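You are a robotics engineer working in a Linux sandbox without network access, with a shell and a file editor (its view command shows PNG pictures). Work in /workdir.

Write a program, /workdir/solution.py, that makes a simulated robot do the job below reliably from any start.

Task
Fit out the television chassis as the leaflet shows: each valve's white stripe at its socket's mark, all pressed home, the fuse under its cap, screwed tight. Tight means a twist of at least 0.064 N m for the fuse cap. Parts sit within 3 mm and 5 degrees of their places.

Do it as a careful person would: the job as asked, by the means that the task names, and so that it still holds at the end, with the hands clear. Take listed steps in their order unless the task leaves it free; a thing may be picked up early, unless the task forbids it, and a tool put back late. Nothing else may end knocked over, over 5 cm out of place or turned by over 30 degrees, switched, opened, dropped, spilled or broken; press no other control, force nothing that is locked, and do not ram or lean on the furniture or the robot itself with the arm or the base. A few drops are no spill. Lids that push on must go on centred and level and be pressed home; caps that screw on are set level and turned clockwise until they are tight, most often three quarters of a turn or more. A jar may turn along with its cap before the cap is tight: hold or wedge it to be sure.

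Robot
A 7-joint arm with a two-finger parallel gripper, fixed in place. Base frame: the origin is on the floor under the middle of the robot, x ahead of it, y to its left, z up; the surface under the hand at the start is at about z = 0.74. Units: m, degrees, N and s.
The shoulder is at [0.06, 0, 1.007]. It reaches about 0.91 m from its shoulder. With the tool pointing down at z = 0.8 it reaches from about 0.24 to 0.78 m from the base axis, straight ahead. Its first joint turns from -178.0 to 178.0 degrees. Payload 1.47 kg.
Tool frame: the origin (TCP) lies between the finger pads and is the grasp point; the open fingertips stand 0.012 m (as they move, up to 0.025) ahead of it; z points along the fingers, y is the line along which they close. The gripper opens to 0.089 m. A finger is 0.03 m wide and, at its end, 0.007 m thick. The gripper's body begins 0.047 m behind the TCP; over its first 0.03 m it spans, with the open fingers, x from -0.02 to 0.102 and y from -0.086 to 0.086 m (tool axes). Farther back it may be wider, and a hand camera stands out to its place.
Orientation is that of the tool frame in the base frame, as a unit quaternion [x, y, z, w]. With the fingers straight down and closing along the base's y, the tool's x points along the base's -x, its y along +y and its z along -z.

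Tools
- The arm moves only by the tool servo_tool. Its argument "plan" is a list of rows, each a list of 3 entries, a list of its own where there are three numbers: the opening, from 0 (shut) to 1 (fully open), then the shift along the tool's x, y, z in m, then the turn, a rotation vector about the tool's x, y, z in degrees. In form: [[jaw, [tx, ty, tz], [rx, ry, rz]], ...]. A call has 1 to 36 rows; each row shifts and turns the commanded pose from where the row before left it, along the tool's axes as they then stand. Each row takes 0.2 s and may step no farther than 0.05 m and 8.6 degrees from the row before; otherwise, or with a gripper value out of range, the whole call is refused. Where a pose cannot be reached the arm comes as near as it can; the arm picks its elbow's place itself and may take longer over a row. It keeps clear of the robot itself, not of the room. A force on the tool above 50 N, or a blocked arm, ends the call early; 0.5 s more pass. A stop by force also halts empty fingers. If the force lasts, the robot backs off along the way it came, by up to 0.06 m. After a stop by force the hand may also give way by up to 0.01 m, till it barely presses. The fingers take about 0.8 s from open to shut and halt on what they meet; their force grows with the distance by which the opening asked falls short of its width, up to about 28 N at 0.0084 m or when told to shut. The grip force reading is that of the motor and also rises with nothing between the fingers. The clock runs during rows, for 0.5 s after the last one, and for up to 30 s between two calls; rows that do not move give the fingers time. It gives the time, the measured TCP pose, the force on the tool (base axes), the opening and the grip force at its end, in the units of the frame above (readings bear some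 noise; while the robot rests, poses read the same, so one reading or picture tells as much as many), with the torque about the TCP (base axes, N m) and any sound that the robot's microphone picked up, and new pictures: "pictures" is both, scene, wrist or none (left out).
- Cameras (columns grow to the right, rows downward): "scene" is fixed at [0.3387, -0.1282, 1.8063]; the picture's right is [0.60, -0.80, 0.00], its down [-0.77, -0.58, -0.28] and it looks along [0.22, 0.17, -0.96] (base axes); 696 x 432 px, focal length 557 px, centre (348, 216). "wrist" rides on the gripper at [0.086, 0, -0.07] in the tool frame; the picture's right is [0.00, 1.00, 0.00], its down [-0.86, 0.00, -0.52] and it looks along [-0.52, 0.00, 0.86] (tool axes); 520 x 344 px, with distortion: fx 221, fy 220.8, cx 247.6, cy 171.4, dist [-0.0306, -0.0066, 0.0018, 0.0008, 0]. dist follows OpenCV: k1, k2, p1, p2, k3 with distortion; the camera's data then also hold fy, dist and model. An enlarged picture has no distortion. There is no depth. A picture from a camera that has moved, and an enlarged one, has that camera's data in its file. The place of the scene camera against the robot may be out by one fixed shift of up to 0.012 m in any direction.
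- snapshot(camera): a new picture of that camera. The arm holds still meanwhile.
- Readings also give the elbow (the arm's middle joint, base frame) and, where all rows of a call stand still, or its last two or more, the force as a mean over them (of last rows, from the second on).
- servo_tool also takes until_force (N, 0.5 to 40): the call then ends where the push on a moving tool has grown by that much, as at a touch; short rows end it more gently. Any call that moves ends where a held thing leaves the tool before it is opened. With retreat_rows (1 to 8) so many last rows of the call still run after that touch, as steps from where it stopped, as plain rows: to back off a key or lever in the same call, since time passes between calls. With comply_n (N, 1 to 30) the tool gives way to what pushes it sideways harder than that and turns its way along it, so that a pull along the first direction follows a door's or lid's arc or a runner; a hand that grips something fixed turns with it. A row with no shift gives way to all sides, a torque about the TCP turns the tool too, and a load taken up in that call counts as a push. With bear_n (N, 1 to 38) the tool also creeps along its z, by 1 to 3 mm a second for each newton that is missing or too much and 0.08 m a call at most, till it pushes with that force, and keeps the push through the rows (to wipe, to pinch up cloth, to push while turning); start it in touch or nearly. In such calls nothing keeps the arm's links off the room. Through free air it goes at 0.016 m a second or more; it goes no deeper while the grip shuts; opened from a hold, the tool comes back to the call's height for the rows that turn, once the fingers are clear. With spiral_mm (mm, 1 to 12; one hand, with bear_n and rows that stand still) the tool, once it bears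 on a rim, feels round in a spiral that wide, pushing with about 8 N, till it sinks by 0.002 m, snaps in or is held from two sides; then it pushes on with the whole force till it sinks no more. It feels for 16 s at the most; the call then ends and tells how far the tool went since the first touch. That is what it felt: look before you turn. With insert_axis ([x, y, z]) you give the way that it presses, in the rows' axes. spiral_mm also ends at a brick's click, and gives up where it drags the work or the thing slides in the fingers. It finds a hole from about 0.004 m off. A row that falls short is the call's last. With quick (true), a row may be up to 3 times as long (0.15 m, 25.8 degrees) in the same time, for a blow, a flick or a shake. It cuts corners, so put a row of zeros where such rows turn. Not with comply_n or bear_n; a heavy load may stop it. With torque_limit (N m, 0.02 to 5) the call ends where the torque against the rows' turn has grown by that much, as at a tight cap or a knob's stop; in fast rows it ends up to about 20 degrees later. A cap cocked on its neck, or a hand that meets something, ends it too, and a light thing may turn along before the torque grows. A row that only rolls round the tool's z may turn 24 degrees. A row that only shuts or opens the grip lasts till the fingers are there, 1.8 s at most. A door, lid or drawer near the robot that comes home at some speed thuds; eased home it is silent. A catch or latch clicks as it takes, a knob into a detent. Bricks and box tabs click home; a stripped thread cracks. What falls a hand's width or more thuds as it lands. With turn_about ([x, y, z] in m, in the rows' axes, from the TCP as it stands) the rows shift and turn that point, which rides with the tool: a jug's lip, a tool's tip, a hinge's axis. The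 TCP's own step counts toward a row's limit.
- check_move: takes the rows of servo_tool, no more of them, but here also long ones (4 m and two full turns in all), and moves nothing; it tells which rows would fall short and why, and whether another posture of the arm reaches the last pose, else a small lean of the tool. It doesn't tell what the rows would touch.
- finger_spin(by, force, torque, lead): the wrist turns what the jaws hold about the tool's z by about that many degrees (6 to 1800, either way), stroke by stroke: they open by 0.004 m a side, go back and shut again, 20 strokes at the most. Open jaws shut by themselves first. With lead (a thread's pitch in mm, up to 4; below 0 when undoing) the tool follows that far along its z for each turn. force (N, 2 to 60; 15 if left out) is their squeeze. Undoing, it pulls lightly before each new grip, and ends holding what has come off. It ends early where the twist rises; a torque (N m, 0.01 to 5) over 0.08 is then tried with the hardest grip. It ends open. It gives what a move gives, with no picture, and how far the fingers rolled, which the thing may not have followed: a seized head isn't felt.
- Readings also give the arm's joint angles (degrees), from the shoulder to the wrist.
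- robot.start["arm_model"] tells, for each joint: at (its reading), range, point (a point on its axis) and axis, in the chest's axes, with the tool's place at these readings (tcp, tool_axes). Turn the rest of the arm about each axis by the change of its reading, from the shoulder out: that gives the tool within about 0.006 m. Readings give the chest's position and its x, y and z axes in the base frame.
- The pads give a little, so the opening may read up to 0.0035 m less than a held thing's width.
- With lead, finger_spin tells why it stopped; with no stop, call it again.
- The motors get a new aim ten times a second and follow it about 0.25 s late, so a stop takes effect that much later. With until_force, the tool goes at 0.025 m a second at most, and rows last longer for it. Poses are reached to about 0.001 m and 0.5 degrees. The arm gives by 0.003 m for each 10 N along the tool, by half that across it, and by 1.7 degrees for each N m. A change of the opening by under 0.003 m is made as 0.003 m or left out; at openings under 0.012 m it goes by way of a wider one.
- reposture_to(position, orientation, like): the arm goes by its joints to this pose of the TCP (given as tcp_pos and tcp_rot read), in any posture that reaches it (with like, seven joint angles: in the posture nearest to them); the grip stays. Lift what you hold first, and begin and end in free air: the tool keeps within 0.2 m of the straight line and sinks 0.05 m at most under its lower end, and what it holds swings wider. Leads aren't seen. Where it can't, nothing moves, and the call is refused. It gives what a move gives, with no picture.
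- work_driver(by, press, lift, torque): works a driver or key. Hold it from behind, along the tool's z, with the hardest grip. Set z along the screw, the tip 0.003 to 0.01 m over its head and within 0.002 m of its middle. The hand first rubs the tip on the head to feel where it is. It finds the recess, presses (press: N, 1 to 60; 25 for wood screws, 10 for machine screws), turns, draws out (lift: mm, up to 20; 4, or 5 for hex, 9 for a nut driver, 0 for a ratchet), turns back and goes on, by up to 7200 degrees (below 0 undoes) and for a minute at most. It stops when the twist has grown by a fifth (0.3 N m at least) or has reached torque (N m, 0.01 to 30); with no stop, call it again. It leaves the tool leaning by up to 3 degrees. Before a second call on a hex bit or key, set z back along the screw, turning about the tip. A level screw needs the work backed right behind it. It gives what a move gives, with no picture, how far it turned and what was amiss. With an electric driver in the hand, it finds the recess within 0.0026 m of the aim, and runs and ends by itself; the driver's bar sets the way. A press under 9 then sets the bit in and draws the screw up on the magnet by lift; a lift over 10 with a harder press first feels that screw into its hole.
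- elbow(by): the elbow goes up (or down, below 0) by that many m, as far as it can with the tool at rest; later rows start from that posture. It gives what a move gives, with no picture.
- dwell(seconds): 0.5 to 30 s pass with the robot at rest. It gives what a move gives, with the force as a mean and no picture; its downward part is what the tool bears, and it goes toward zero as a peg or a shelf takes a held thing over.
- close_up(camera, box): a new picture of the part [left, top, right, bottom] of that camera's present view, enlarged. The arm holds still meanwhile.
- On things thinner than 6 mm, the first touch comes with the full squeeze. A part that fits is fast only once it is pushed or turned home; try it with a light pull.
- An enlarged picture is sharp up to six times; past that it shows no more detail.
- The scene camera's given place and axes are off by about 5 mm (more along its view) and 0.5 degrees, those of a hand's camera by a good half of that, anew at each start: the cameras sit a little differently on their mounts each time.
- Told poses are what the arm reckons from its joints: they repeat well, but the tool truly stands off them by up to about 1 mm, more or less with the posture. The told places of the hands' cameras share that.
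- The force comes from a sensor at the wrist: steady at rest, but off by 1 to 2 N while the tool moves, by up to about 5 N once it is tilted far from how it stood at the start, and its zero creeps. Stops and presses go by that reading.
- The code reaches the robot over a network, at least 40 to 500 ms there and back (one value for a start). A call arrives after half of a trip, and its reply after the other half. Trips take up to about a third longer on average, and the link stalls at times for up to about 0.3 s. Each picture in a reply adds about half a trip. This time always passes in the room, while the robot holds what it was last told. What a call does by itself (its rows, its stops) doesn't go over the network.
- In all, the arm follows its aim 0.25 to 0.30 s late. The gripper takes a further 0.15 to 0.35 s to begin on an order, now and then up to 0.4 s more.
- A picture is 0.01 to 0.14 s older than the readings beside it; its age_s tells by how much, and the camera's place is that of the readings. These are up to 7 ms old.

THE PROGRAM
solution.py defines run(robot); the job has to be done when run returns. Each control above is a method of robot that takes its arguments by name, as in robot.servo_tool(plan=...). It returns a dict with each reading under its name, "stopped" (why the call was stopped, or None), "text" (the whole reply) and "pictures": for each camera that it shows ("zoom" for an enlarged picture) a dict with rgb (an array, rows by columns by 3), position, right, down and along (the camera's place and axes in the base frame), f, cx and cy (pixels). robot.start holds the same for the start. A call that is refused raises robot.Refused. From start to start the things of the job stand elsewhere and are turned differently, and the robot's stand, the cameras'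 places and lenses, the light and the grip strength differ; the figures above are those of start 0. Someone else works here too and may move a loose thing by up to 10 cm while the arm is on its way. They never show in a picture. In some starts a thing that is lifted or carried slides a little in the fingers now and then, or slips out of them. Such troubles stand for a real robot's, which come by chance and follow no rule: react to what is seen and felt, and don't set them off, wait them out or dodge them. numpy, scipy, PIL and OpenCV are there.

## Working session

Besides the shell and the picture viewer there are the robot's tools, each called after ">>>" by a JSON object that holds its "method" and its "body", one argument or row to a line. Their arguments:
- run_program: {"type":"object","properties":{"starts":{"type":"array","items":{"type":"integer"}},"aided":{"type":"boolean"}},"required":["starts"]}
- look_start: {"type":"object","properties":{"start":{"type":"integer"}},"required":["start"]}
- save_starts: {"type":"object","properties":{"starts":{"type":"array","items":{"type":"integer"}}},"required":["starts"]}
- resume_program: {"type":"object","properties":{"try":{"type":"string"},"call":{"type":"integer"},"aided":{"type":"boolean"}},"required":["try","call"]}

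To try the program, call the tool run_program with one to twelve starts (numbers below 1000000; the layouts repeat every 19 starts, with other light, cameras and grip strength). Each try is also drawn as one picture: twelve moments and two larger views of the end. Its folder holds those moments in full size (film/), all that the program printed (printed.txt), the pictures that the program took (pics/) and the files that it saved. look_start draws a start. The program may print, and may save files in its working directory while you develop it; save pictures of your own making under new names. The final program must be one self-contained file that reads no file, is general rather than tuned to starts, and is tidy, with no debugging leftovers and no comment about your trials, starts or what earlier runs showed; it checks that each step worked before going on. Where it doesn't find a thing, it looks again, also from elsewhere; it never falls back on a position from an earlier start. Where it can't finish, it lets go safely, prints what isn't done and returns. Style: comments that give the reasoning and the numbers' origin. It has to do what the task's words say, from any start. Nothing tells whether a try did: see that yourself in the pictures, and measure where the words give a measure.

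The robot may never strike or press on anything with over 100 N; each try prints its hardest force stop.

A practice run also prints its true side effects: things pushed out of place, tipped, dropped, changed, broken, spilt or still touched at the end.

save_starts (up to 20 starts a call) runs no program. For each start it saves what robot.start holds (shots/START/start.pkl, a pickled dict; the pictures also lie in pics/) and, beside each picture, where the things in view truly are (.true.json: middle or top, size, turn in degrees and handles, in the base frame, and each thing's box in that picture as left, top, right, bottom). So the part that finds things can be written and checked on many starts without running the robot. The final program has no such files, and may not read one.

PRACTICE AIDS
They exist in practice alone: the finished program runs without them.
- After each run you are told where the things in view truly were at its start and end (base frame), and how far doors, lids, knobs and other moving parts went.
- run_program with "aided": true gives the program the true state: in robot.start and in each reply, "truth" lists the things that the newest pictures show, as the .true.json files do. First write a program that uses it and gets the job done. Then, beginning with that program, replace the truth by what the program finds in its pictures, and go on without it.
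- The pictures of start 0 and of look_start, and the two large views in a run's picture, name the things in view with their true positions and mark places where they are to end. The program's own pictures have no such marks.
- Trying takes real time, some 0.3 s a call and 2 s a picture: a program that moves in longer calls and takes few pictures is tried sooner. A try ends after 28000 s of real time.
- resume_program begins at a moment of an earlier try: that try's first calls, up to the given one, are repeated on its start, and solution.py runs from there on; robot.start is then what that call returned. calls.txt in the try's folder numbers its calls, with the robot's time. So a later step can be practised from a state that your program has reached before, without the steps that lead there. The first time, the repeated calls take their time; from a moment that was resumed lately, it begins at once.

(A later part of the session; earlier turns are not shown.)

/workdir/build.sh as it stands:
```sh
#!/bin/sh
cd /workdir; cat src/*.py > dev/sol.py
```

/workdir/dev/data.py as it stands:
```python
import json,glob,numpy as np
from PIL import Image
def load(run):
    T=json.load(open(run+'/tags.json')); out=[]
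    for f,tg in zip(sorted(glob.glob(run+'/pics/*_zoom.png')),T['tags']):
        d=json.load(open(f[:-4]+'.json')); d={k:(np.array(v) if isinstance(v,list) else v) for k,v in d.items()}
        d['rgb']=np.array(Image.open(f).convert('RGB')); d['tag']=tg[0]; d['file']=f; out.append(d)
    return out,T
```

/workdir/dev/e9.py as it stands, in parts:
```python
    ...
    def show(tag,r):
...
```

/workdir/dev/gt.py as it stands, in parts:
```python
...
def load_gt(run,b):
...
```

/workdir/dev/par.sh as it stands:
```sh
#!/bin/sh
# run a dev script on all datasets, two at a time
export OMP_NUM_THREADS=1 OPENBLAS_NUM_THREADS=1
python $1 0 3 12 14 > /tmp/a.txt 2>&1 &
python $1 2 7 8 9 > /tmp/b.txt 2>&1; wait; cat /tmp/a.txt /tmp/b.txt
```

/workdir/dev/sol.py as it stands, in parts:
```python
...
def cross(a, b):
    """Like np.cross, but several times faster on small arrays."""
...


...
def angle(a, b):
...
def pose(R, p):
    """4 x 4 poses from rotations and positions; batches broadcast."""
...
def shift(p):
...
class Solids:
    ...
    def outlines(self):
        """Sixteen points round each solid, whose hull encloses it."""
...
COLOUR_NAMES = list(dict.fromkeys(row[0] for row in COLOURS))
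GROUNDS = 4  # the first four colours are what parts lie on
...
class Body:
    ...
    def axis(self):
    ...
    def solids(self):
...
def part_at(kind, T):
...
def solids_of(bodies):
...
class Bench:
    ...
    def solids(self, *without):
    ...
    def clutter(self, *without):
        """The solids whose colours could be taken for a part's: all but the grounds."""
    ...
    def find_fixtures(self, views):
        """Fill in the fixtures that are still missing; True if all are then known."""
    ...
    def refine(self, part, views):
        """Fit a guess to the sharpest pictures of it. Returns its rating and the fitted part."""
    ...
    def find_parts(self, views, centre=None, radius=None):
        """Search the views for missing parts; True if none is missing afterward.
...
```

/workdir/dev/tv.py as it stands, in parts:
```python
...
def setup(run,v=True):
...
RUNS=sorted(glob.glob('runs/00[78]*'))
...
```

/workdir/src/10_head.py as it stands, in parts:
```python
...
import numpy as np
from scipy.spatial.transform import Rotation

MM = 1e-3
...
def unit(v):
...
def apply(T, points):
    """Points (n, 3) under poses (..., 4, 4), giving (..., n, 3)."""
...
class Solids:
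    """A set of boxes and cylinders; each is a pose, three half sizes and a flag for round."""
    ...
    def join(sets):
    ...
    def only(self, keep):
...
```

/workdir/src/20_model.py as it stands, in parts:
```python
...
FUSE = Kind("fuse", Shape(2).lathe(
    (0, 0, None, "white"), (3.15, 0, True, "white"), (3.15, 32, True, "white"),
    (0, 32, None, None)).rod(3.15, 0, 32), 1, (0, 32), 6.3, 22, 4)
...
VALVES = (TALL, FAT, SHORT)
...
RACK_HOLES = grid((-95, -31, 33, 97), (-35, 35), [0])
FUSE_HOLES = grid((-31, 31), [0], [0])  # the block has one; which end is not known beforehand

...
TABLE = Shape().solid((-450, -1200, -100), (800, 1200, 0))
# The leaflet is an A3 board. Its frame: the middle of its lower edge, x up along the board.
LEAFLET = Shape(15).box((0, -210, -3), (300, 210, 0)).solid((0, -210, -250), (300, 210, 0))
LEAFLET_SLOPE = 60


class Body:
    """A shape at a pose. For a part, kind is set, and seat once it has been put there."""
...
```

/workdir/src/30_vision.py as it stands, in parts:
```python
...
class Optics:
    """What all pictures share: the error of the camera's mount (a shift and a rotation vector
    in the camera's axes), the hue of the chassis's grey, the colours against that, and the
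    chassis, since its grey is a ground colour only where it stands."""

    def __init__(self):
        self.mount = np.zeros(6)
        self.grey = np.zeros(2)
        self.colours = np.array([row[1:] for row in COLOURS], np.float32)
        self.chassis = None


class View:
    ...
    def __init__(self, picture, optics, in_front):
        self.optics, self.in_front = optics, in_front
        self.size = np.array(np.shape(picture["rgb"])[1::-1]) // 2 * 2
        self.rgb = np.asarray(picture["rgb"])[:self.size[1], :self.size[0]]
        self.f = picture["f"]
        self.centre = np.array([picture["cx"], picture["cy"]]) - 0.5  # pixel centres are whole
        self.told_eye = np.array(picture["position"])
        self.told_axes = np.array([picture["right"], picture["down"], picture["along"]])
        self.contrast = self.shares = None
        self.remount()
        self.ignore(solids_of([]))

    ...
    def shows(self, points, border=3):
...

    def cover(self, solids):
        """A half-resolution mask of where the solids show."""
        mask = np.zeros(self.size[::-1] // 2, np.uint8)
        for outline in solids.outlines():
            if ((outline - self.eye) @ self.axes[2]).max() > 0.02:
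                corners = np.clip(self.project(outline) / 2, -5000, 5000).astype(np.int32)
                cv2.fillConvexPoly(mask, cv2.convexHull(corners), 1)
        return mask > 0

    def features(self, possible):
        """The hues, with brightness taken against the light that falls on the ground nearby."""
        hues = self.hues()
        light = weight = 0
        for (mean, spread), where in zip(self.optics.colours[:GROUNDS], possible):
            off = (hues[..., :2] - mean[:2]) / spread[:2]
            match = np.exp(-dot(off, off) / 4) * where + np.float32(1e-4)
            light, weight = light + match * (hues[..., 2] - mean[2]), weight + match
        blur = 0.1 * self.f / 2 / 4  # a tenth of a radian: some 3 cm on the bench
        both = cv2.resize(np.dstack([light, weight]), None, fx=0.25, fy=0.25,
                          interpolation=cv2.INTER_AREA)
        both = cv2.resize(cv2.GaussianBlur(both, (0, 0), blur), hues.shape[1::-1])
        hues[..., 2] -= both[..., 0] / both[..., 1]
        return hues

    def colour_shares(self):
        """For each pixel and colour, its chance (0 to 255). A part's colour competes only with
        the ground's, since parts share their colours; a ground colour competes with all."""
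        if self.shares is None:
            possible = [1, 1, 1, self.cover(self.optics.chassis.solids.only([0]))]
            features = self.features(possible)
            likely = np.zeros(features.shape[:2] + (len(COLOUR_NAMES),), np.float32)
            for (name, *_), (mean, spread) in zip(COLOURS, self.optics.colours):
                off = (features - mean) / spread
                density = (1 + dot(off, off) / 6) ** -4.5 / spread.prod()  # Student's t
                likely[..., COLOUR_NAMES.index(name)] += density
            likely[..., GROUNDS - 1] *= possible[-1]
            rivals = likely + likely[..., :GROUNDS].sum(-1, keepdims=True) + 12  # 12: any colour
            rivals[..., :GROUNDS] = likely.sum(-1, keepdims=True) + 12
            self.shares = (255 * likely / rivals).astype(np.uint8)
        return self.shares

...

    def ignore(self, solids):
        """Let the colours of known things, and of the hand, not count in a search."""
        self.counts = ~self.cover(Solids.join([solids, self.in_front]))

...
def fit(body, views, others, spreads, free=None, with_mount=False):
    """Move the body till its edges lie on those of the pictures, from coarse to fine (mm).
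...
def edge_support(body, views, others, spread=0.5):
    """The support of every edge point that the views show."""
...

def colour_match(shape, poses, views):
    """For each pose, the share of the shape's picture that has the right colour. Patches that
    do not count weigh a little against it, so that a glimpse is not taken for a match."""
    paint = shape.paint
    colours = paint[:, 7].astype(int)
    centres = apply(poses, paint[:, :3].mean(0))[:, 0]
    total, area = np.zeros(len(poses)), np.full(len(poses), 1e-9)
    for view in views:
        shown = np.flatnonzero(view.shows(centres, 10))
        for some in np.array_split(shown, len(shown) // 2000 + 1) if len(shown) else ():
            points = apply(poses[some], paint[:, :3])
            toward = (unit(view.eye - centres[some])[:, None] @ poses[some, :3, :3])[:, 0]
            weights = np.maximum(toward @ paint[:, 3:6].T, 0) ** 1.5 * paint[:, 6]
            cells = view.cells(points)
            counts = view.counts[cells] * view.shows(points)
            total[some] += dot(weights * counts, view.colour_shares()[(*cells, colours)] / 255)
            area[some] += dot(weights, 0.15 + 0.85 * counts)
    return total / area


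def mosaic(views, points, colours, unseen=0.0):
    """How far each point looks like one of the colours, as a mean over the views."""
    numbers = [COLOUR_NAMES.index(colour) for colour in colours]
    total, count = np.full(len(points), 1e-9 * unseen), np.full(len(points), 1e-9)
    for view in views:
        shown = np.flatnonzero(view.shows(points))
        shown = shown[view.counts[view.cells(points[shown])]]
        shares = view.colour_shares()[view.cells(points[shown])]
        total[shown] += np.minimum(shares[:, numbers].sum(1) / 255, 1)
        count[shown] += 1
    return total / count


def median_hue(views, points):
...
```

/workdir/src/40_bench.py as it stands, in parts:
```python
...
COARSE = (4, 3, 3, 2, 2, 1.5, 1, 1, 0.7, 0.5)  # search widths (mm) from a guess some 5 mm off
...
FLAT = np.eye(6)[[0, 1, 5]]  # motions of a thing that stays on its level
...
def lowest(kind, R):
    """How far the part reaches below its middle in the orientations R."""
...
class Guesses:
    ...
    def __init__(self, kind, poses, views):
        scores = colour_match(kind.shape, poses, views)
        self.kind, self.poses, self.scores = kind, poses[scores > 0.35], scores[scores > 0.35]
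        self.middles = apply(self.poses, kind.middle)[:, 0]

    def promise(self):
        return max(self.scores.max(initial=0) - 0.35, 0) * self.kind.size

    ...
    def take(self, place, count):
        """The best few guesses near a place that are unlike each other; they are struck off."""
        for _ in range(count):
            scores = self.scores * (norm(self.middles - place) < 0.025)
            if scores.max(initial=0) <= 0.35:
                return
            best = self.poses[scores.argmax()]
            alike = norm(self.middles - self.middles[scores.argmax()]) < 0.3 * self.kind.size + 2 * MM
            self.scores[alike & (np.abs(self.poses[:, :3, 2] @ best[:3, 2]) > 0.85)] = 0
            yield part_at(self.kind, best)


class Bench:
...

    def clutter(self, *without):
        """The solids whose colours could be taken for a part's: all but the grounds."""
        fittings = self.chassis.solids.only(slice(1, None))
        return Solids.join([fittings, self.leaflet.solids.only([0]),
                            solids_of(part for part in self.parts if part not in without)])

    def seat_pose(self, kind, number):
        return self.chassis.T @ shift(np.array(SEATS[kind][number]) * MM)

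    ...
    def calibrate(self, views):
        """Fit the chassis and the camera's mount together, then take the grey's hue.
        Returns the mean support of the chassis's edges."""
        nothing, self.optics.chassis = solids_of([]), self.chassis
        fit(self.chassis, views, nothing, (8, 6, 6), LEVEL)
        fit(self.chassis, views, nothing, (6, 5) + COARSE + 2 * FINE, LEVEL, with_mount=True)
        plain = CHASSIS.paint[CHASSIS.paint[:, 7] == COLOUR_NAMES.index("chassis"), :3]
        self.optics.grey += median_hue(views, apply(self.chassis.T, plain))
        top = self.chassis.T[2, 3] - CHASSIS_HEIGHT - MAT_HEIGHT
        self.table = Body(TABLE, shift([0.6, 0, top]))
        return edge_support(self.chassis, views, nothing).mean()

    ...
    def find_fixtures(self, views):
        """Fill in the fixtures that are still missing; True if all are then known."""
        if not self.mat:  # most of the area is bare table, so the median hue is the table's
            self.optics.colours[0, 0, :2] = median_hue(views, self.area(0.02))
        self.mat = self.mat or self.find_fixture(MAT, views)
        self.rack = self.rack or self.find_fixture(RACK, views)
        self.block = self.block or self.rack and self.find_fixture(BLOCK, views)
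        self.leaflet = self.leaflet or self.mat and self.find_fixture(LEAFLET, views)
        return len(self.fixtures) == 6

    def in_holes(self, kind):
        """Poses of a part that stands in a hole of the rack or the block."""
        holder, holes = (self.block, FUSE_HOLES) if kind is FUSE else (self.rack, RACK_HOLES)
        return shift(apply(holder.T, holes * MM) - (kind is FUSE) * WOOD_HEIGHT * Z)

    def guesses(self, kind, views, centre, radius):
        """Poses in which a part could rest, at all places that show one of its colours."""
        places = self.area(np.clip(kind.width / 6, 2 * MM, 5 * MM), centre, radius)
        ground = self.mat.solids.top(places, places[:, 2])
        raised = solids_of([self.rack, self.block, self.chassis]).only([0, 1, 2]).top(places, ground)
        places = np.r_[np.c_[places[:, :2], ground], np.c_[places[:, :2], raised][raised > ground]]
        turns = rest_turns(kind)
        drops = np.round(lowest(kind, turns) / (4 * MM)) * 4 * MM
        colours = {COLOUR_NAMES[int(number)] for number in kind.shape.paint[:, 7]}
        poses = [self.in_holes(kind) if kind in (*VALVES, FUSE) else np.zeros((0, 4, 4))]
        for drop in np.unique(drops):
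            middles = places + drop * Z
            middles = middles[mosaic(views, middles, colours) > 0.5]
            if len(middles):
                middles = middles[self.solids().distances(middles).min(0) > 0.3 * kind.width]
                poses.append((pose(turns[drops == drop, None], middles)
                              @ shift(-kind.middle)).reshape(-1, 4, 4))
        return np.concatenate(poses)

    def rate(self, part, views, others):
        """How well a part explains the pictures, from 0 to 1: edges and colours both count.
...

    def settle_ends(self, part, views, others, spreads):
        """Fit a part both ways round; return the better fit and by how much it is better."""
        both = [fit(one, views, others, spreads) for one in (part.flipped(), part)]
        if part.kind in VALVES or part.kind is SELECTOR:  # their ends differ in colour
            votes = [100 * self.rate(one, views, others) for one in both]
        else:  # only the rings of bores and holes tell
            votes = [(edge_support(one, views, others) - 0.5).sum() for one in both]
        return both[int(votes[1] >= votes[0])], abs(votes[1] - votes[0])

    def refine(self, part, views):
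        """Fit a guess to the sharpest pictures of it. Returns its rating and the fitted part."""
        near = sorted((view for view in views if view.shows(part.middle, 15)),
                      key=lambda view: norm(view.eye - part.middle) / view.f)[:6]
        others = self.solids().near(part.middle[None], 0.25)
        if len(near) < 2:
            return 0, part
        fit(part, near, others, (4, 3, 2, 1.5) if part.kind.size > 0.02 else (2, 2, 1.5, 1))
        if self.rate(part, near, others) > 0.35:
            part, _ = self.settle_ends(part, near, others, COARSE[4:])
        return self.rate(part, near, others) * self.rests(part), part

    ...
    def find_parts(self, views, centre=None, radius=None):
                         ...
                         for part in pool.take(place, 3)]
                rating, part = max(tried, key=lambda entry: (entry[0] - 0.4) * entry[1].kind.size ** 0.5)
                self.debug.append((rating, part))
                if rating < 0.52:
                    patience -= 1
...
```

```bash
cd /workdir; cat > dev/t15.py <<'E'
from tv import *
from gt import load_gt
from t8 import compare
run=[r for r in RUNS if r.split('start')[1]==sys.argv[1]][0]
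b,V,T,cal=setup(run,False); S=V('survey'); b.find_fixtures(S); G=load_gt(run,b)
for v in S: v.ignore(b.clutter())
for p in G:
    near=[v for v in S if v.shows(p.middle,15)]
    r,q=b.refine(part_at(p.kind,p.T.copy()),S)
    print('%-16s t%3d n%d col %.2f edge %.2f refined %.2f'%(p.kind.name,p.truth['tilt'],len(near),colour_match(p.shape,p.T[None],S)[0],edge_support(p,near,b.solids()).mean(),r),(q.middle-p.middle)*1e3,'%.0f'%angle(q.axis,p.axis))
b.find_parts(S)
for r,p in b.debug: print('%.2f %-14s'%(r,p.kind.name),np.round(p.middle*1e3),'%.0f'%angle(p.axis,Z))
E
python dev/t15.py 8
```

```text
fat valve        t 90 n3 col 0.79 edge 0.53 refined 0.64 [0.35 0.08 0.41] 1
short valve      t 93 n3 col 0.86 edge 0.57 refined 0.70 [0.02 0.09 0.13] 2
short valve      t 80 n4 col 0.77 edge 0.43 refined 0.62 [ 0.43 -0.22  0.01] 1
tall valve       t100 n5 col 0.81 edge 0.53 refined 0.64 [-0.09 -0.13 -0.08] 0
short valve      t  0 n3 col 0.63 edge 0.59 refined 0.61 [-0.14 -0.34  0.23] 1
tall valve       t  0 n4 col 0.51 edge 0.48 refined 0.50 [ 0.11 -0.26 -0.71] 0
short valve      t 92 n3 col 0.83 edge 0.48 refined 0.68 [-0.8   0.31  1.43] 3
screening can    t  0 n4 col 0.84 edge 0.61 refined 0.74 [-0.22  0.12  0.81] 0
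screening can    t  0 n5 col 0.87 edge 0.62 refined 0.76 [-0.14 -0.31  0.37] 0
screening can    t  0 n5 col 0.84 edge 0.61 refined 0.74 [-0.05 -0.28  0.45] 0
knob             t  0 n6 col 0.79 edge 0.76 refined 0.79 [-0.29  0.   -0.33] 1
top cap          t  0 n5 col 0.83 edge 0.59 refined 0.69 [-0.11 -0.02  0.3 ] 3
screening can    t 90 n5 col 0.89 edge 0.76 refined 0.83 [-0.29 -0.19 -0.01] 0
fuse cap         t  0 n5 col 0.72 edge 0.65 refined 0.72 [-0.33  0.3  -0.5 ] 2
fuse             t  0 n6 col 0.40 edge 0.51 refined 0.46 [ 0.35 -1.23  0.23] 175
knob             t 21 n5 col 0.89 edge 0.74 refined 0.82 [-0.33  0.12  0.19] 0
voltage selector t 90 n6 col 0.82 edge 0.46 refined 0.61 [-0.18 -0.    0.01] 1
0.00 short valve    [250. 275. 771.] 28
0.00 short valve    [245. 294. 771.] 28
0.10 tall valve     [232. 355. 761.] 90
0.08 tall valve     [240. 346. 775.] 63
0.00 short valve    [240. 265. 763.] 62
0.00 short valve    [259. 265. 771.] 28
0.00 short valve    [245. 251. 763.] 62
0.00 short valve    [240. 284. 763.] 62
0.00 short valve    [240. 261. 763.] 62
0.00 short valve    [235. 313. 763.] 62
0.00 short valve    [269. 242. 771.] 28
0.00 short valve    [235. 284. 755.] 90
0.00 voltage selector [ 688. -403.  745.] 9
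0.82 knob           [ 593. -400.  754.] 22
0.27 voltage selector [ 691. -409.  751.] 92
0.33 voltage selector [ 688. -397.  757.] 81
0.72 fuse cap       [ 476. -356.  759.] 2
0.80 knob           [ 492. -237.  757.] 0
0.28 voltage selector [ 690. -403.  754.] 160
0.38 voltage selector [ 694. -398.  754.] 88
0.29 voltage selector [ 690. -398.  759.] 86
0.27 voltage selector [ 694. -409.  753.] 94
0.32 voltage selector [ 680. -402.  752.] 90
0.39 voltage selector [ 684. -398.  754.] 87
0.24 voltage selector [ 688. -400.  751.] 23
0.22 voltage selector [ 691. -408.  757.] 80
0.00 top cap        [246. 207. 747.] 90
0.00 top cap        [249. 204. 751.] 62
0.00 top cap        [252. 210. 751.] 62
0.00 top cap        [249. 210. 751.] 62
0.00 top cap        [249. 207. 751.] 62
0.00 top cap        [252. 213. 751.] 62
0.00 top cap        [249. 204. 751.] 62
0.00 top cap        [249. 201. 751.] 62
0.00 top cap        [249. 204. 751.] 62
0.00 top cap        [252. 213. 751.] 62
0.00 top cap        [249. 204. 751.] 28
0.00 top cap        [249. 207. 751.] 28
0.00 fuse           [257. 206. 755.] 28
0.00 fuse           [251. 196. 755.] 28
0.00 fuse           [253. 206. 751.] 62
0.00 fuse           [245. 212. 751.] 62
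0.00 fuse           [251. 206. 751.] 62
0.00 fuse           [247. 214. 743.] 90
0.00 fuse           [251. 216. 751.] 62
0.00 fuse           [247. 234. 755.] 28
0.00 fuse           [263. 232. 755.] 28
0.00 fuse           [239. 222. 743.] 90
0.00 fuse           [253. 264. 755.] 28
0.00 fuse           [255. 220. 751.] 62
```

```bash
cd /workdir; python - <<'E'
p='src/30_vision.py'; s=open(p).read()
s=s.replace('''    in the camera's axes), the hue of the chassis's grey, the colours against that, and the
    chassis, since its grey is a ground colour only where it stands."""''','''    in the camera's axes), the hue of the chassis's grey, the colours against that, and the
    bodies that carry each ground colour, once they are known."""''')
s=s.replace("        self.chassis = None\n","        self.grounds = {}\n")
s=s.replace('''            possible = [1, 1, 1, self.cover(self.optics.chassis.solids.only([0]))]
''','''            possible = self.possible_grounds()
''')
s=s.replace('''            likely[..., GROUNDS - 1] *= possible[-1]
''','''            likely[..., :GROUNDS] *= np.dstack(possible)
''')
s=s.replace('''    def features(self, possible):''','''    def possible_grounds(self):
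        """For each ground colour, a mask of where it may show, with two pixels to spare."""
        masks = [np.ones(self.size[::-1] // 2, bool)] * GROUNDS
        for name, bodies in self.optics.grounds.items():
            mask = self.cover(Solids.join([body.solids.only([0]) for body in bodies]))
            masks[COLOUR_NAMES.index(name)] = binary_dilation(mask, iterations=2)
            if name == "mat":
                masks[COLOUR_NAMES.index("table")] = binary_dilation(~mask, iterations=2)
        return masks

    def features(self, possible):''')
old=s[s.index('def colour_match('):s.index('def mosaic(')]
new='''def colour_match(shape, poses, views):
    """For each pose, the share of the shape's picture that has the right colour, less a part
    for what is not bare ground 3 mm outside its outline. Patches that do not count weigh a
    little against it, so that a glimpse is not taken for a match."""
    paint, edges = shape.paint, shape.edges[::len(shape.edges) // 130 * 2 + 1]
    colours = paint[:, 7].astype(int)
    halo = edges[:, :3] + 3 * MM * unit(edges[:, 6:9] + edges[:, 9:12])
    centres = apply(poses, paint[:, :3].mean(0))[:, 0]
    sums = np.zeros((4, len(poses)))

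    def add(row, which, points, weights, values):
        points = (poses[which, :3, :3] @ points[..., None])[..., 0] + poses[which, :3, 3]
        cells = view.cells(points)
        counts = view.counts[cells] * view.shows(points)
        sums[row] += np.bincount(which, weights * counts * values(cells) / 255, len(poses))
        sums[row + 1] += np.bincount(which, weights * (0.15 + 0.85 * counts), len(poses))

    for view in views:
        shown = np.flatnonzero(view.shows(centres, 10))
        for some in np.array_split(shown, len(shown) // 3000 + 1) if len(shown) else ():
            shares = view.colour_shares()
            toward = (unit(view.eye - centres[some])[:, None] @ poses[some, :3, :3])[:, 0]
            facing = toward @ paint[:, 3:6].T
            rows, spots = np.nonzero(facing > 0.25)
            add(0, some[rows], paint[spots, :3], facing[rows, spots] * paint[spots, 6],
                lambda cells: shares[(*cells, colours[spots])])
            rows, spots = np.nonzero((toward @ edges[:, 6:9].T) * (toward @ edges[:, 9:12].T) < 0.04)
            add(2, some[rows], halo[spots], 1, lambda cells: 255 - shares[cells][:, :GROUNDS].sum(1))
    inside, outside = sums[::2] / np.maximum(sums[1::2], 1e-9)
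    return inside * (1 - 0.7 * outside)


'''
s=s.replace(old,new); open(p,'w').write(s)
p='src/10_head.py'; s=open(p).read()
s=s.replace("from scipy.spatial","from scipy.ndimage import binary_dilation\nfrom scipy.spatial"); open(p,'w').write(s)
p='src/40_bench.py'; s=open(p).read()
s=s.replace("nothing, self.optics.chassis = solids_of([]), self.chassis\n","nothing = solids_of([])\n")
s=s.replace("        top = self.chassis.T[2, 3] - CH",'        self.optics.grounds["chassis"] = [self.chassis]\n        top = self.chassis.T[2, 3] - CH')
s=s.replace('''        return len(self.fixtures) == 6
''','''        if len(self.fixtures) < 6:
            return False
        self.optics.grounds.update(mat=[self.mat], wood=[self.rack, self.block])
        for view in views:
            view.shares = None
        return True
''')
s=s.replace("0.35], scores[scores > 0.35]","0.3], scores[scores > 0.3]").replace("- 0.35, 0) * self.kind.size","- 0.3, 0) * self.kind.size").replace("<= 0.35:","<= 0.3:").replace("rating < 0.52","rating < 0.45").replace("(entry[0] - 0.4)","(entry[0] - 0.35)").replace("near, others) > 0.35:","near, others) > 0.3:")
open(p,'w').write(s)
E
./build.sh;  dev/par.sh dev/t8.py
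```

```text
runs/007_start0 False 19.2 min rating 0.46
    off tall valve [-0.09 -0.13  3.65] dt 1 t0 r0.56
    MISS tall valve [0.575, 0.258, 0.789] t25
    MISS cartridge fuse [0.687, -0.26, 0.764] t0
    MISS voltage selector [0.725, -0.304, 0.751] t90
    FALSE fuse [834.34 247.51 752.07] r0.46 t44
runs/007_start3 False 28.3 min rating 0.46
    off tall valve [-0.93  0.66 11.25] dt 4 t0 r0.47
    off valve top cap [-0.74 -2.46  5.58] dt -117 t180 r0.46
    MISS cartridge fuse [0.687, -0.26, 0.764] t0
    MISS voltage selector [0.726, -0.278, 0.755] t90
    FALSE fuse cap [ 521.4  -278.61  759.22] r0.52 t3
runs/008_start12 False 24.7 min rating 0.47
    off tall valve [0.18 1.31 4.11] dt 1 t0 r0.51
    off short valve [2.07 0.57 8.21] dt 2 t0 r0.48
    off tall valve [ 1.27 -0.53  7.46] dt 3 t0 r0.47
    MISS voltage selector [0.461, -0.149, 0.755] t90
    MISS cartridge fuse [0.687, -0.26, 0.764] t0
    FALSE fuse [787.97 263.52 758.97] r0.48 t113
runs/008_start14 False 16.2 min rating 0.49
    MISS tall valve [0.61, 0.26, 0.794] t0
    MISS voltage selector [0.621, -0.247, 0.755] t90
    MISS cartridge fuse [0.737, -0.31, 0.764] t0
    FALSE fuse cap [ 512.14 -282.1   758.87] r0.56 t2
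runs/008_start2 False 18.5 min rating 0.46
    MISS short valve [0.574, 0.332, 0.762] t92
    MISS tall valve [0.626, 0.328, 0.792] t0
    MISS fat valve [0.757, 0.229, 0.758] t90
    off tall valve [-0.73 -0.6  10.  ] dt 1 t0 r0.47
    off valve top cap [-1.29 -0.16  1.36] dt 87 t0 r0.46
    MISS cartridge fuse [0.687, -0.36, 0.764] t0
    MISS voltage selector [0.566, -0.382, 0.755] t90
    FALSE fuse cap [ 508.96 -354.41  759.93] r0.51 t1
runs/008_start7 False 21.0 min rating 0.50
    MISS voltage selector [0.581, -0.257, 0.755] t90
    MISS cartridge fuse [0.687, -0.26, 0.764] t0
runs/008_start8 False 28.3 min rating 0.46
    MISS fat valve [0.718, 0.371, 0.758] t90
    MISS short valve [0.502, 0.359, 0.758] t80
    off tall valve [ 0.27 -1.06  8.32] dt 2 t0 r0.48
    off valve top cap [-0.31  0.5  -1.  ] dt 91 t0 r0.46
    MISS cartridge fuse [0.687, -0.36, 0.764] t0
    MISS voltage selector [0.687, -0.41, 0.747] t90
runs/008_start9 False 16.3 min rating 0.46
    off tall valve [-0.42 -1.19 10.34] dt 3 t0 r0.50
    MISS cartridge fuse [0.737, -0.21, 0.764] t0
    MISS voltage selector [0.631, -0.212, 0.755] t90
    FALSE fuse [935.43 291.8  760.77] r0.46 t163
```

```bash
cd /workdir; python - <<'E'
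p='src/30_vision.py'; s=open(p).read()
s=s.replace("for what is not bare ground 3 mm outside its outline.","for such colour 4 mm outside its outline.")
s=s.replace("    halo = edges[:, :3] + 3 * MM * unit(edges[:, 6:9] + edges[:, 9:12])\n","    outward, own = edges[:, 6:9] + edges[:, 9:12], np.unique(colours)\n")
s=s.replace("            add(2, some[rows], halo[spots], 1, lambda cells: 255 - shares[cells][:, :GROUNDS].sum(1))\n","""            aside = cross(cross(toward[rows], outward[spots]), toward[rows])
            add(2, some[rows], edges[spots, :3] + 4 * MM * unit(aside), 1,
                lambda cells: shares[cells][:, own].max(1))
""")
open(p,'w').write(s)
p='src/40_bench.py'; s=open(p).read()
s=s.replace('''        fit(part, near, others, (4, 3, 2, 1.5) if part.kind.size > 0.02 else (2, 2, 1.5, 1))
''','''        free = FLAT if abs(part.axis[2]) > 0.9999 else None  # what stands, stands on its level
        fit(part, near, others, (4, 3, 2, 1.5) if part.kind.size > 0.02 else (2, 2, 1.5, 1), free)
''').replace("self.settle_ends(part, near, others, COARSE[4:])","self.settle_ends(part, near, others, COARSE[4:], free)").replace("def settle_ends(self, part, views, others, spreads):","def settle_ends(self, part, views, others, spreads, free=None):").replace("both = [fit(one, views, others, spreads) for","both = [fit(one, views, others, spreads, free) for")
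open(p,'w').write(s)
E
./build.sh;  dev/par.sh dev/t8.py; python dev/t15.py 8
```

```text
runs/007_start0 True 20.5 min rating 0.47
    MISS cartridge fuse [0.687, -0.26, 0.764] t0
    off voltage selector [-0.75 -2.53  6.27] dt 3 t90 r0.48
    FALSE fuse [834.34 247.51 752.07] r0.47 t44
runs/007_start3 True 31.3 min rating 0.45
    off tall valve [-0.98  1.28 11.91] dt 0 t0 r0.51
    off valve top cap [-0.2   0.8   0.62] dt -85 t180 r0.49
    MISS cartridge fuse [0.687, -0.26, 0.764] t0
    off voltage selector [-8.84 -0.51 -1.61] dt -51 t90 r0.48
    FALSE fuse cap [ 521.36 -278.61  759.21] r0.65 t3
    FALSE fuse [752.55 361.79 755.91] r0.45 t0
runs/008_start12 False 25.1 min rating 0.46
    off tall valve [ 2.01 -0.77 11.44] dt 0 t0 r0.46
    off voltage selector [ 0.17  0.32 -1.34] dt -49 t90 r0.46
    MISS cartridge fuse [0.687, -0.26, 0.764] t0
runs/008_start14 False 18.0 min rating 0.49
    off tall valve [ 0.04  0.29 11.57] dt 0 t0 r0.54
    off valve top cap [-0.41  0.44 -0.23] dt 89 t0 r0.54
    off voltage selector [-2.56  7.06  1.81] dt -64 t90 r0.49
    MISS cartridge fuse [0.737, -0.31, 0.764] t0
    FALSE fuse cap [ 512.14 -282.1   758.87] r0.66 t2
runs/008_start2 False 20.6 min rating 0.46
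    MISS fat valve [0.757, 0.229, 0.758] t90
    off tall valve [-1.09 -0.05 11.72] dt 0 t0 r0.47
    off valve top cap [-1.48 -0.3   1.31] dt 89 t0 r0.51
    MISS cartridge fuse [0.687, -0.36, 0.764] t0
    off voltage selector [-2.08 -1.19  2.54] dt -39 t90 r0.50
    FALSE fuse cap [760.51 255.37 762.06] r0.47 t25
runs/008_start7 False 23.5 min rating 0.45
    off short valve [-0.38  0.5   5.25] dt 3 t0 r0.58
    off tall valve [-0.5   0.27 11.71] dt 0 t0 r0.49
    off voltage selector [-0.99  3.38  7.92] dt -3 t90 r0.45
    MISS cartridge fuse [0.687, -0.26, 0.764] t0
runs/008_start8 False 31.3 min rating 0.48
    off tall valve [-0.05  0.04 11.19] dt 0 t0 r0.48
    MISS cartridge fuse [0.687, -0.36, 0.764] t0
    MISS voltage selector [0.687, -0.41, 0.747] t90
runs/008_start9 True 17.7 min rating 0.48
    off short valve [-0.3  -0.26 -3.41] dt 0 t0 r0.53
    off short valve [-0.22 -0.85 -3.41] dt 0 t0 r0.51
    off tall valve [-0.52 -0.68 11.59] dt 0 t0 r0.52
    off valve top cap [-0.59 -0.35 -0.41] dt 180 t0 r0.67
    MISS cartridge fuse [0.737, -0.21, 0.764] t0
    off voltage selector [ 0.22 -3.21  2.93] dt -60 t90 r0.48
    FALSE fuse [939.44 289.38 752.13] r0.51 t114
fat valve        t 90 n3 col 0.62 edge 0.53 refined 0.55 [0.35 0.08 0.41] 1
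short valve      t 93 n3 col 0.61 edge 0.57 refined 0.57 [0.02 0.09 0.13] 2
short valve      t 80 n4 col 0.58 edge 0.43 refined 0.54 [ 0.43 -0.22  0.01] 1
tall valve       t100 n5 col 0.72 edge 0.53 refined 0.61 [-0.09 -0.13 -0.08] 0
short valve      t  0 n3 col 0.65 edge 0.59 refined 0.62 [-0.09 -0.33  0.  ] 0
tall valve       t  0 n4 col 0.58 edge 0.48 refined 0.53 [ 0.09 -0.17  0.  ] 0
short valve      t 92 n3 col 0.71 edge 0.48 refined 0.61 [-0.8   0.31  1.43] 3
screening can    t  0 n4 col 0.72 edge 0.61 refined 0.68 [-0.19  0.17 -0.  ] 0
screening can    t  0 n5 col 0.74 edge 0.62 refined 0.69 [-0.2  -0.32  0.  ] 0
screening can    t  0 n5 col 0.74 edge 0.61 refined 0.68 [-0.15 -0.24 -0.  ] 0
knob             t  0 n6 col 0.86 edge 0.76 refined 0.83 [-0.29  0.   -0.33] 1
top cap          t  0 n5 col 0.82 edge 0.59 refined 0.69 [-0.11 -0.02  0.3 ] 3
screening can    t 90 n5 col 0.87 edge 0.76 refined 0.82 [-0.29 -0.19 -0.01] 0
fuse cap         t  0 n5 col 0.68 edge 0.65 refined 0.70 [-0.33  0.3  -0.5 ] 2
fuse             t  0 n6 col 0.44 edge 0.51 refined 0.46 [-0.33 -0.04  0.  ] 180
knob             t 21 n5 col 0.87 edge 0.74 refined 0.81 [-0.33  0.12  0.19] 0
voltage selector t 90 n6 col 0.79 edge 0.46 refined 0.60 [-0.18 -0.    0.01] 1
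0.00 short valve    [ 207. -490.  771.] 28
0.81 screening can  [ 628. -309.  767.] 88
0.00 short valve    [ 207. -613.  755.] 90
0.62 tall valve     [650. 349. 760.] 98
0.64 screening can  [ 697. -237.  783.] 0
0.66 screening can  [ 632. -237.  783.] 0
0.55 fat valve      [719. 372. 759.] 90
0.66 screening can  [ 562. -237.  783.] 0
0.48 tall valve     [560. 210. 805.] 0
0.61 short valve    [412. 151. 755.] 92
0.39 short valve    [500. 360. 755.] 88
0.60 short valve    [624. 210. 783.] 0
0.57 short valve    [549. 364. 755.] 92
0.56 short valve    [502. 359. 759.] 77
0.81 knob           [ 593. -400.  754.] 22
0.83 knob           [ 492. -237.  757.] 0
0.19 voltage selector [ 685. -402.  757.] 74
0.69 fuse cap       [ 476. -356.  759.] 2
0.37 voltage selector [ 687. -398.  758.] 79
0.00 voltage selector [ 686. -416.  743.] 94
0.36 voltage selector [ 694. -398.  754.] 88
0.39 voltage selector [ 683. -398.  755.] 87
0.33 voltage selector [ 679. -402.  752.] 93
0.28 voltage selector [ 694. -401.  755.] 39
0.26 voltage selector [ 687. -408.  752.] 89
0.23 voltage selector [ 682. -408.  751.] 33
0.19 voltage selector [ 691. -408.  757.] 80
0.26 voltage selector [ 683. -407.  751.] 45
0.23 voltage selector [ 687. -401.  753.] 34
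0.67 top cap        [ 692. -297.  755.] 0
0.00 fuse           [ 209. -586.  755.] 28
0.07 fuse           [282. 231. 756.] 30
0.00 fuse           [ 209. -550.  755.] 28
0.00 fuse           [ 207. -618.  755.] 28
0.00 fuse           [213. 536. 755.] 28
0.00 fuse           [209. 458. 743.] 90
0.00 fuse           [209. 404. 743.] 90
0.09 fuse           [303. 225. 755.] 26
0.07 fuse           [297. 354. 755.] 26
0.06 fuse           [282. 206. 755.] 23
0.00 fuse           [ 207. -496.  755.] 28
0.00 fuse           [215. 404. 755.] 28
```

```bash
cd /workdir; python - <<'E'
p='src/30_vision.py'; s=open(p).read()
s=s.replace('''    def cover(self, solids):
        """A half-resolution mask of where the solids show."""''','''    def cover(self, outlines):
        """A half-resolution mask of where the hulls of these sets of points show."""''').replace("for outline in solids.outlines():","for outline in outlines:")
s=s.replace("self.cover(Solids.join([body.solids.only([0]) for body in bodies]))","self.cover(body.solids.outlines()[0] for body in bodies)")
s=s.replace("def ignore(self, solids):","def ignore(self, outlines):").replace("~self.cover(Solids.join([solids, self.in_front]))","~self.cover([*outlines, *self.in_front.outlines()])").replace("self.ignore(solids_of([]))","self.ignore([])")
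open(p,'w').write(s)
p='src/20_model.py'; s=open(p).read()
s=s.replace("LEAFLET_SLOPE = 60\n","LEAFLET_SLOPE = 60\nLEAFLET_CORNERS = np.array([(x, y, z) for x, z in ((0, 0), (300, 0), (95, -165))\n                            for y in (-212, 212)]) * MM\n").replace("# The leaflet is an A3 board.","# The leaflet is an A3 board on a wedge.")
open(p,'w').write(s)
p='src/40_bench.py'; s=open(p).read()
old=s[s.index('    def clutter('):s.index('    def seat_pose(')]
s=s.replace(old,'''    def clutter(self, *without):
        """Outlines of the things whose colours could be taken for a part's."""
        return [*self.chassis.solids.outlines()[1:], apply(self.leaflet.T, LEAFLET_CORNERS),
                *solids_of(part for part in self.parts if part not in without).outlines()]

''')
old=s[s.index('    def in_holes('):s.index('    def guesses(')]
s=s.replace(old,'')
s=s.replace("poses = [self.in_holes(kind) if kind in (*VALVES, FUSE) else np.zeros((0, 4, 4))]","poses = [shift(apply(self.block.T, FUSE_HOLES * MM))[:2 * (kind is FUSE)]]")
s=s.replace("> 0.3 * kind.width]","> 2.5 * MM]")
s=s.replace('''        return np.concatenate(poses)

''','''        poses = np.concatenate(poses)
        if kind in VALVES:  # upright in the rack, a valve has its spigot down a hole
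            poses = poses[(poses[:, 2, 2] < 0.99) | (poses[:, 2, 3] < self.rack.T[2, 3] + 5 * MM)]
        return poses

''')
s=s.replace("""                poses.append((pose(turns[drops == drop, None], middles)
                              @ shift(-kind.middle)).reshape(-1, 4, 4))""","""                some = turns[drops == drop, None]
                middles = middles + (lowest(kind, some) - drop)[..., None] * Z
                poses.append((pose(some, middles) @ shift(-kind.middle)).reshape(-1, 4, 4))""")
s=s.replace("if rating < 0.45:","if rating < (0.55 if part.kind is FUSE else 0.45):")
open(p,'w').write(s)
E
sed -i 's/grid((-31, 31), \[0\], \[0\])/grid((-31, 31), [0], [-14])/' src/20_model.py
./build.sh;  dev/par.sh dev/t8.py; python dev/t15.py 2
```

```text
runs/007_start0 False 21.7 min rating 0.48
    off valve top cap [-1.51  0.37  0.36] dt 7 t86 r0.71
    MISS cartridge fuse [0.687, -0.26, 0.764] t0
runs/007_start3 False 33.6 min rating 0.46
    off valve top cap [-0.2   0.78  0.65] dt -85 t180 r0.49
    MISS cartridge fuse [0.687, -0.26, 0.764] t0
    FALSE fuse cap [ 521.39 -278.61  759.21] r0.65 t3
runs/008_start12 False 28.3 min rating 0.45
    MISS tall valve [0.624, 0.38, 0.794] t0
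    off valve top cap [-0.14  0.62  2.74] dt 92 t0 r0.50
    MISS cartridge fuse [0.687, -0.26, 0.764] t0
runs/008_start14 False 19.8 min rating 0.46
    off valve top cap [-0.44  0.43 -0.23] dt 89 t0 r0.54
    MISS cartridge fuse [0.737, -0.31, 0.764] t0
    FALSE fuse cap [ 512.15 -282.12  758.88] r0.67 t2
runs/008_start2 False 21.8 min rating 0.46
    MISS fat valve [0.757, 0.229, 0.758] t90
    off short valve [-0.78 -0.68 15.42] dt 9 t0 r0.48
    MISS tall valve [0.56, 0.21, 0.794] t0
    off valve top cap [-1.45 -0.05  1.32] dt 88 t0 r0.51
    MISS cartridge fuse [0.687, -0.36, 0.764] t0
    off voltage selector [-1.79  0.43  0.61] dt -23 t90 r0.52
    FALSE fuse cap [ 508.96 -354.41  759.93] r0.62 t1
runs/008_start7 False 25.5 min rating 0.47
    MISS fat valve [0.678, 0.434, 0.766] t90
    MISS cartridge fuse [0.687, -0.26, 0.764] t0
runs/008_start8 False 33.1 min rating 0.48
    MISS cartridge fuse [0.687, -0.36, 0.764] t0
runs/008_start9 False 19.1 min rating 0.51
    off valve top cap [-1.12  0.03 -1.69] dt 93 t0 r0.51
    MISS cartridge fuse [0.737, -0.21, 0.764] t0
short valve      t 92 n4 col 0.74 edge 0.44 refined 0.59 [-0.18  0.37 -1.16] 1
short valve      t 92 n4 col 0.66 edge 0.39 refined 0.56 [-0.08 -0.54  0.25] 2
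tall valve       t  0 n4 col 0.53 edge 0.42 refined 0.47 [-0.19  0.08  0.  ] 0
fat valve        t 90 n3 col 0.68 edge 0.37 refined 0.49 [-0.13 -0.14 -0.74] 0
short valve      t  0 n4 col 0.63 edge 0.55 refined 0.61 [-0.42  0.25  0.  ] 0
short valve      t  0 n3 col 0.64 edge 0.48 refined 0.57 [-0.54 -0.01  0.  ] 0
tall valve       t  0 n4 col 0.63 edge 0.37 refined 0.48 [-0.44  0.52  0.  ] 0
screening can    t 90 n6 col 0.91 edge 0.62 refined 0.77 [-0.3  -0.07 -0.18] 1
screening can    t 90 n5 col 0.94 edge 0.50 refined 0.70 [ 0.21  0.26 -0.5 ] 0
screening can    t  0 n5 col 0.73 edge 0.56 refined 0.63 [-0.09  0.14 -0.  ] 0
top cap          t  0 n5 col 0.87 edge 0.50 refined 0.67 [ 0.24 -0.11 -1.17] 175
screening can    t 90 n4 col 0.85 edge 0.69 refined 0.75 [ 0.09 -0.03 -0.25] 0
knob             t  0 n5 col 0.85 edge 0.72 refined 0.78 [ 0.07  0.23 -0.  ] 0
fuse             t  0 n6 col 0.43 edge 0.48 refined 0.45 [-0.07  0.03 -0.  ] 0
voltage selector t 90 n4 col 0.72 edge 0.44 refined 0.51 [-0.53  1.17 -0.39] 24
knob             t 17 n6 col 0.86 edge 0.64 refined 0.76 [-0.17  0.46  0.34] 0
0.69 screening can  [ 481. -231.  767.] 88
0.00 short valve    [ 206. -495.  771.] 28
0.77 screening can  [ 704. -171.  768.] 90
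0.74 screening can  [ 602. -317.  768.] 88
0.00 short valve    [ 206. -618.  771.] 28
0.00 short valve    [ 206. -528.  754.] 90
0.62 screening can  [ 631. -238.  784.] 0
0.37 short valve    [759. 205. 755.] 98
0.43 tall valve     [559. 209. 792.] 0
0.62 short valve    [472. 406. 755.] 92
0.55 short valve    [573. 331. 763.] 91
0.35 short valve    [758. 216. 761.] 93
0.55 short valve    [495. 210. 781.] 0
0.48 short valve    [623. 209. 798.] 9
0.20 tall valve     [ 566. -110.  829.] 180
0.12 tall valve     [650.  66. 829.] 180
0.46 tall valve     [625. 327. 792.] 0
0.20 fat valve      [739. 224. 757.] 89
0.23 tall valve     [771. 200. 772.] 76
0.00 tall valve     [ 216. -473.  781.] 28
0.25 fat valve      [734. 222. 772.] 100
0.78 knob           [ 461. -350.  758.] 1
0.76 knob           [ 682. -405.  754.] 19
0.52 voltage selector [ 564. -382.  756.] 67
0.62 fuse cap       [ 509. -354.  760.] 1
0.51 top cap        [ 708. -307.  757.] 88
0.00 fuse           [ 208. -588.  755.] 28
0.00 fuse           [ 208. -556.  755.] 28
0.00 fuse           [ 210. -378.  755.] 28
0.00 fuse           [ 206. -618.  755.] 28
0.00 fuse           [ 208. -524.  755.] 28
0.00 fuse           [ 206. -488.  755.] 28
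0.00 fuse           [ 208. -418.  755.] 28
0.00 fuse           [ 208. -532.  755.] 28
0.29 fuse           [446. 398. 754.] 30
0.00 fuse           [ 206. -398.  755.] 28
0.00 fuse           [ 206. -522.  755.] 28
0.33 fuse           [755. 215. 762.] 139
```

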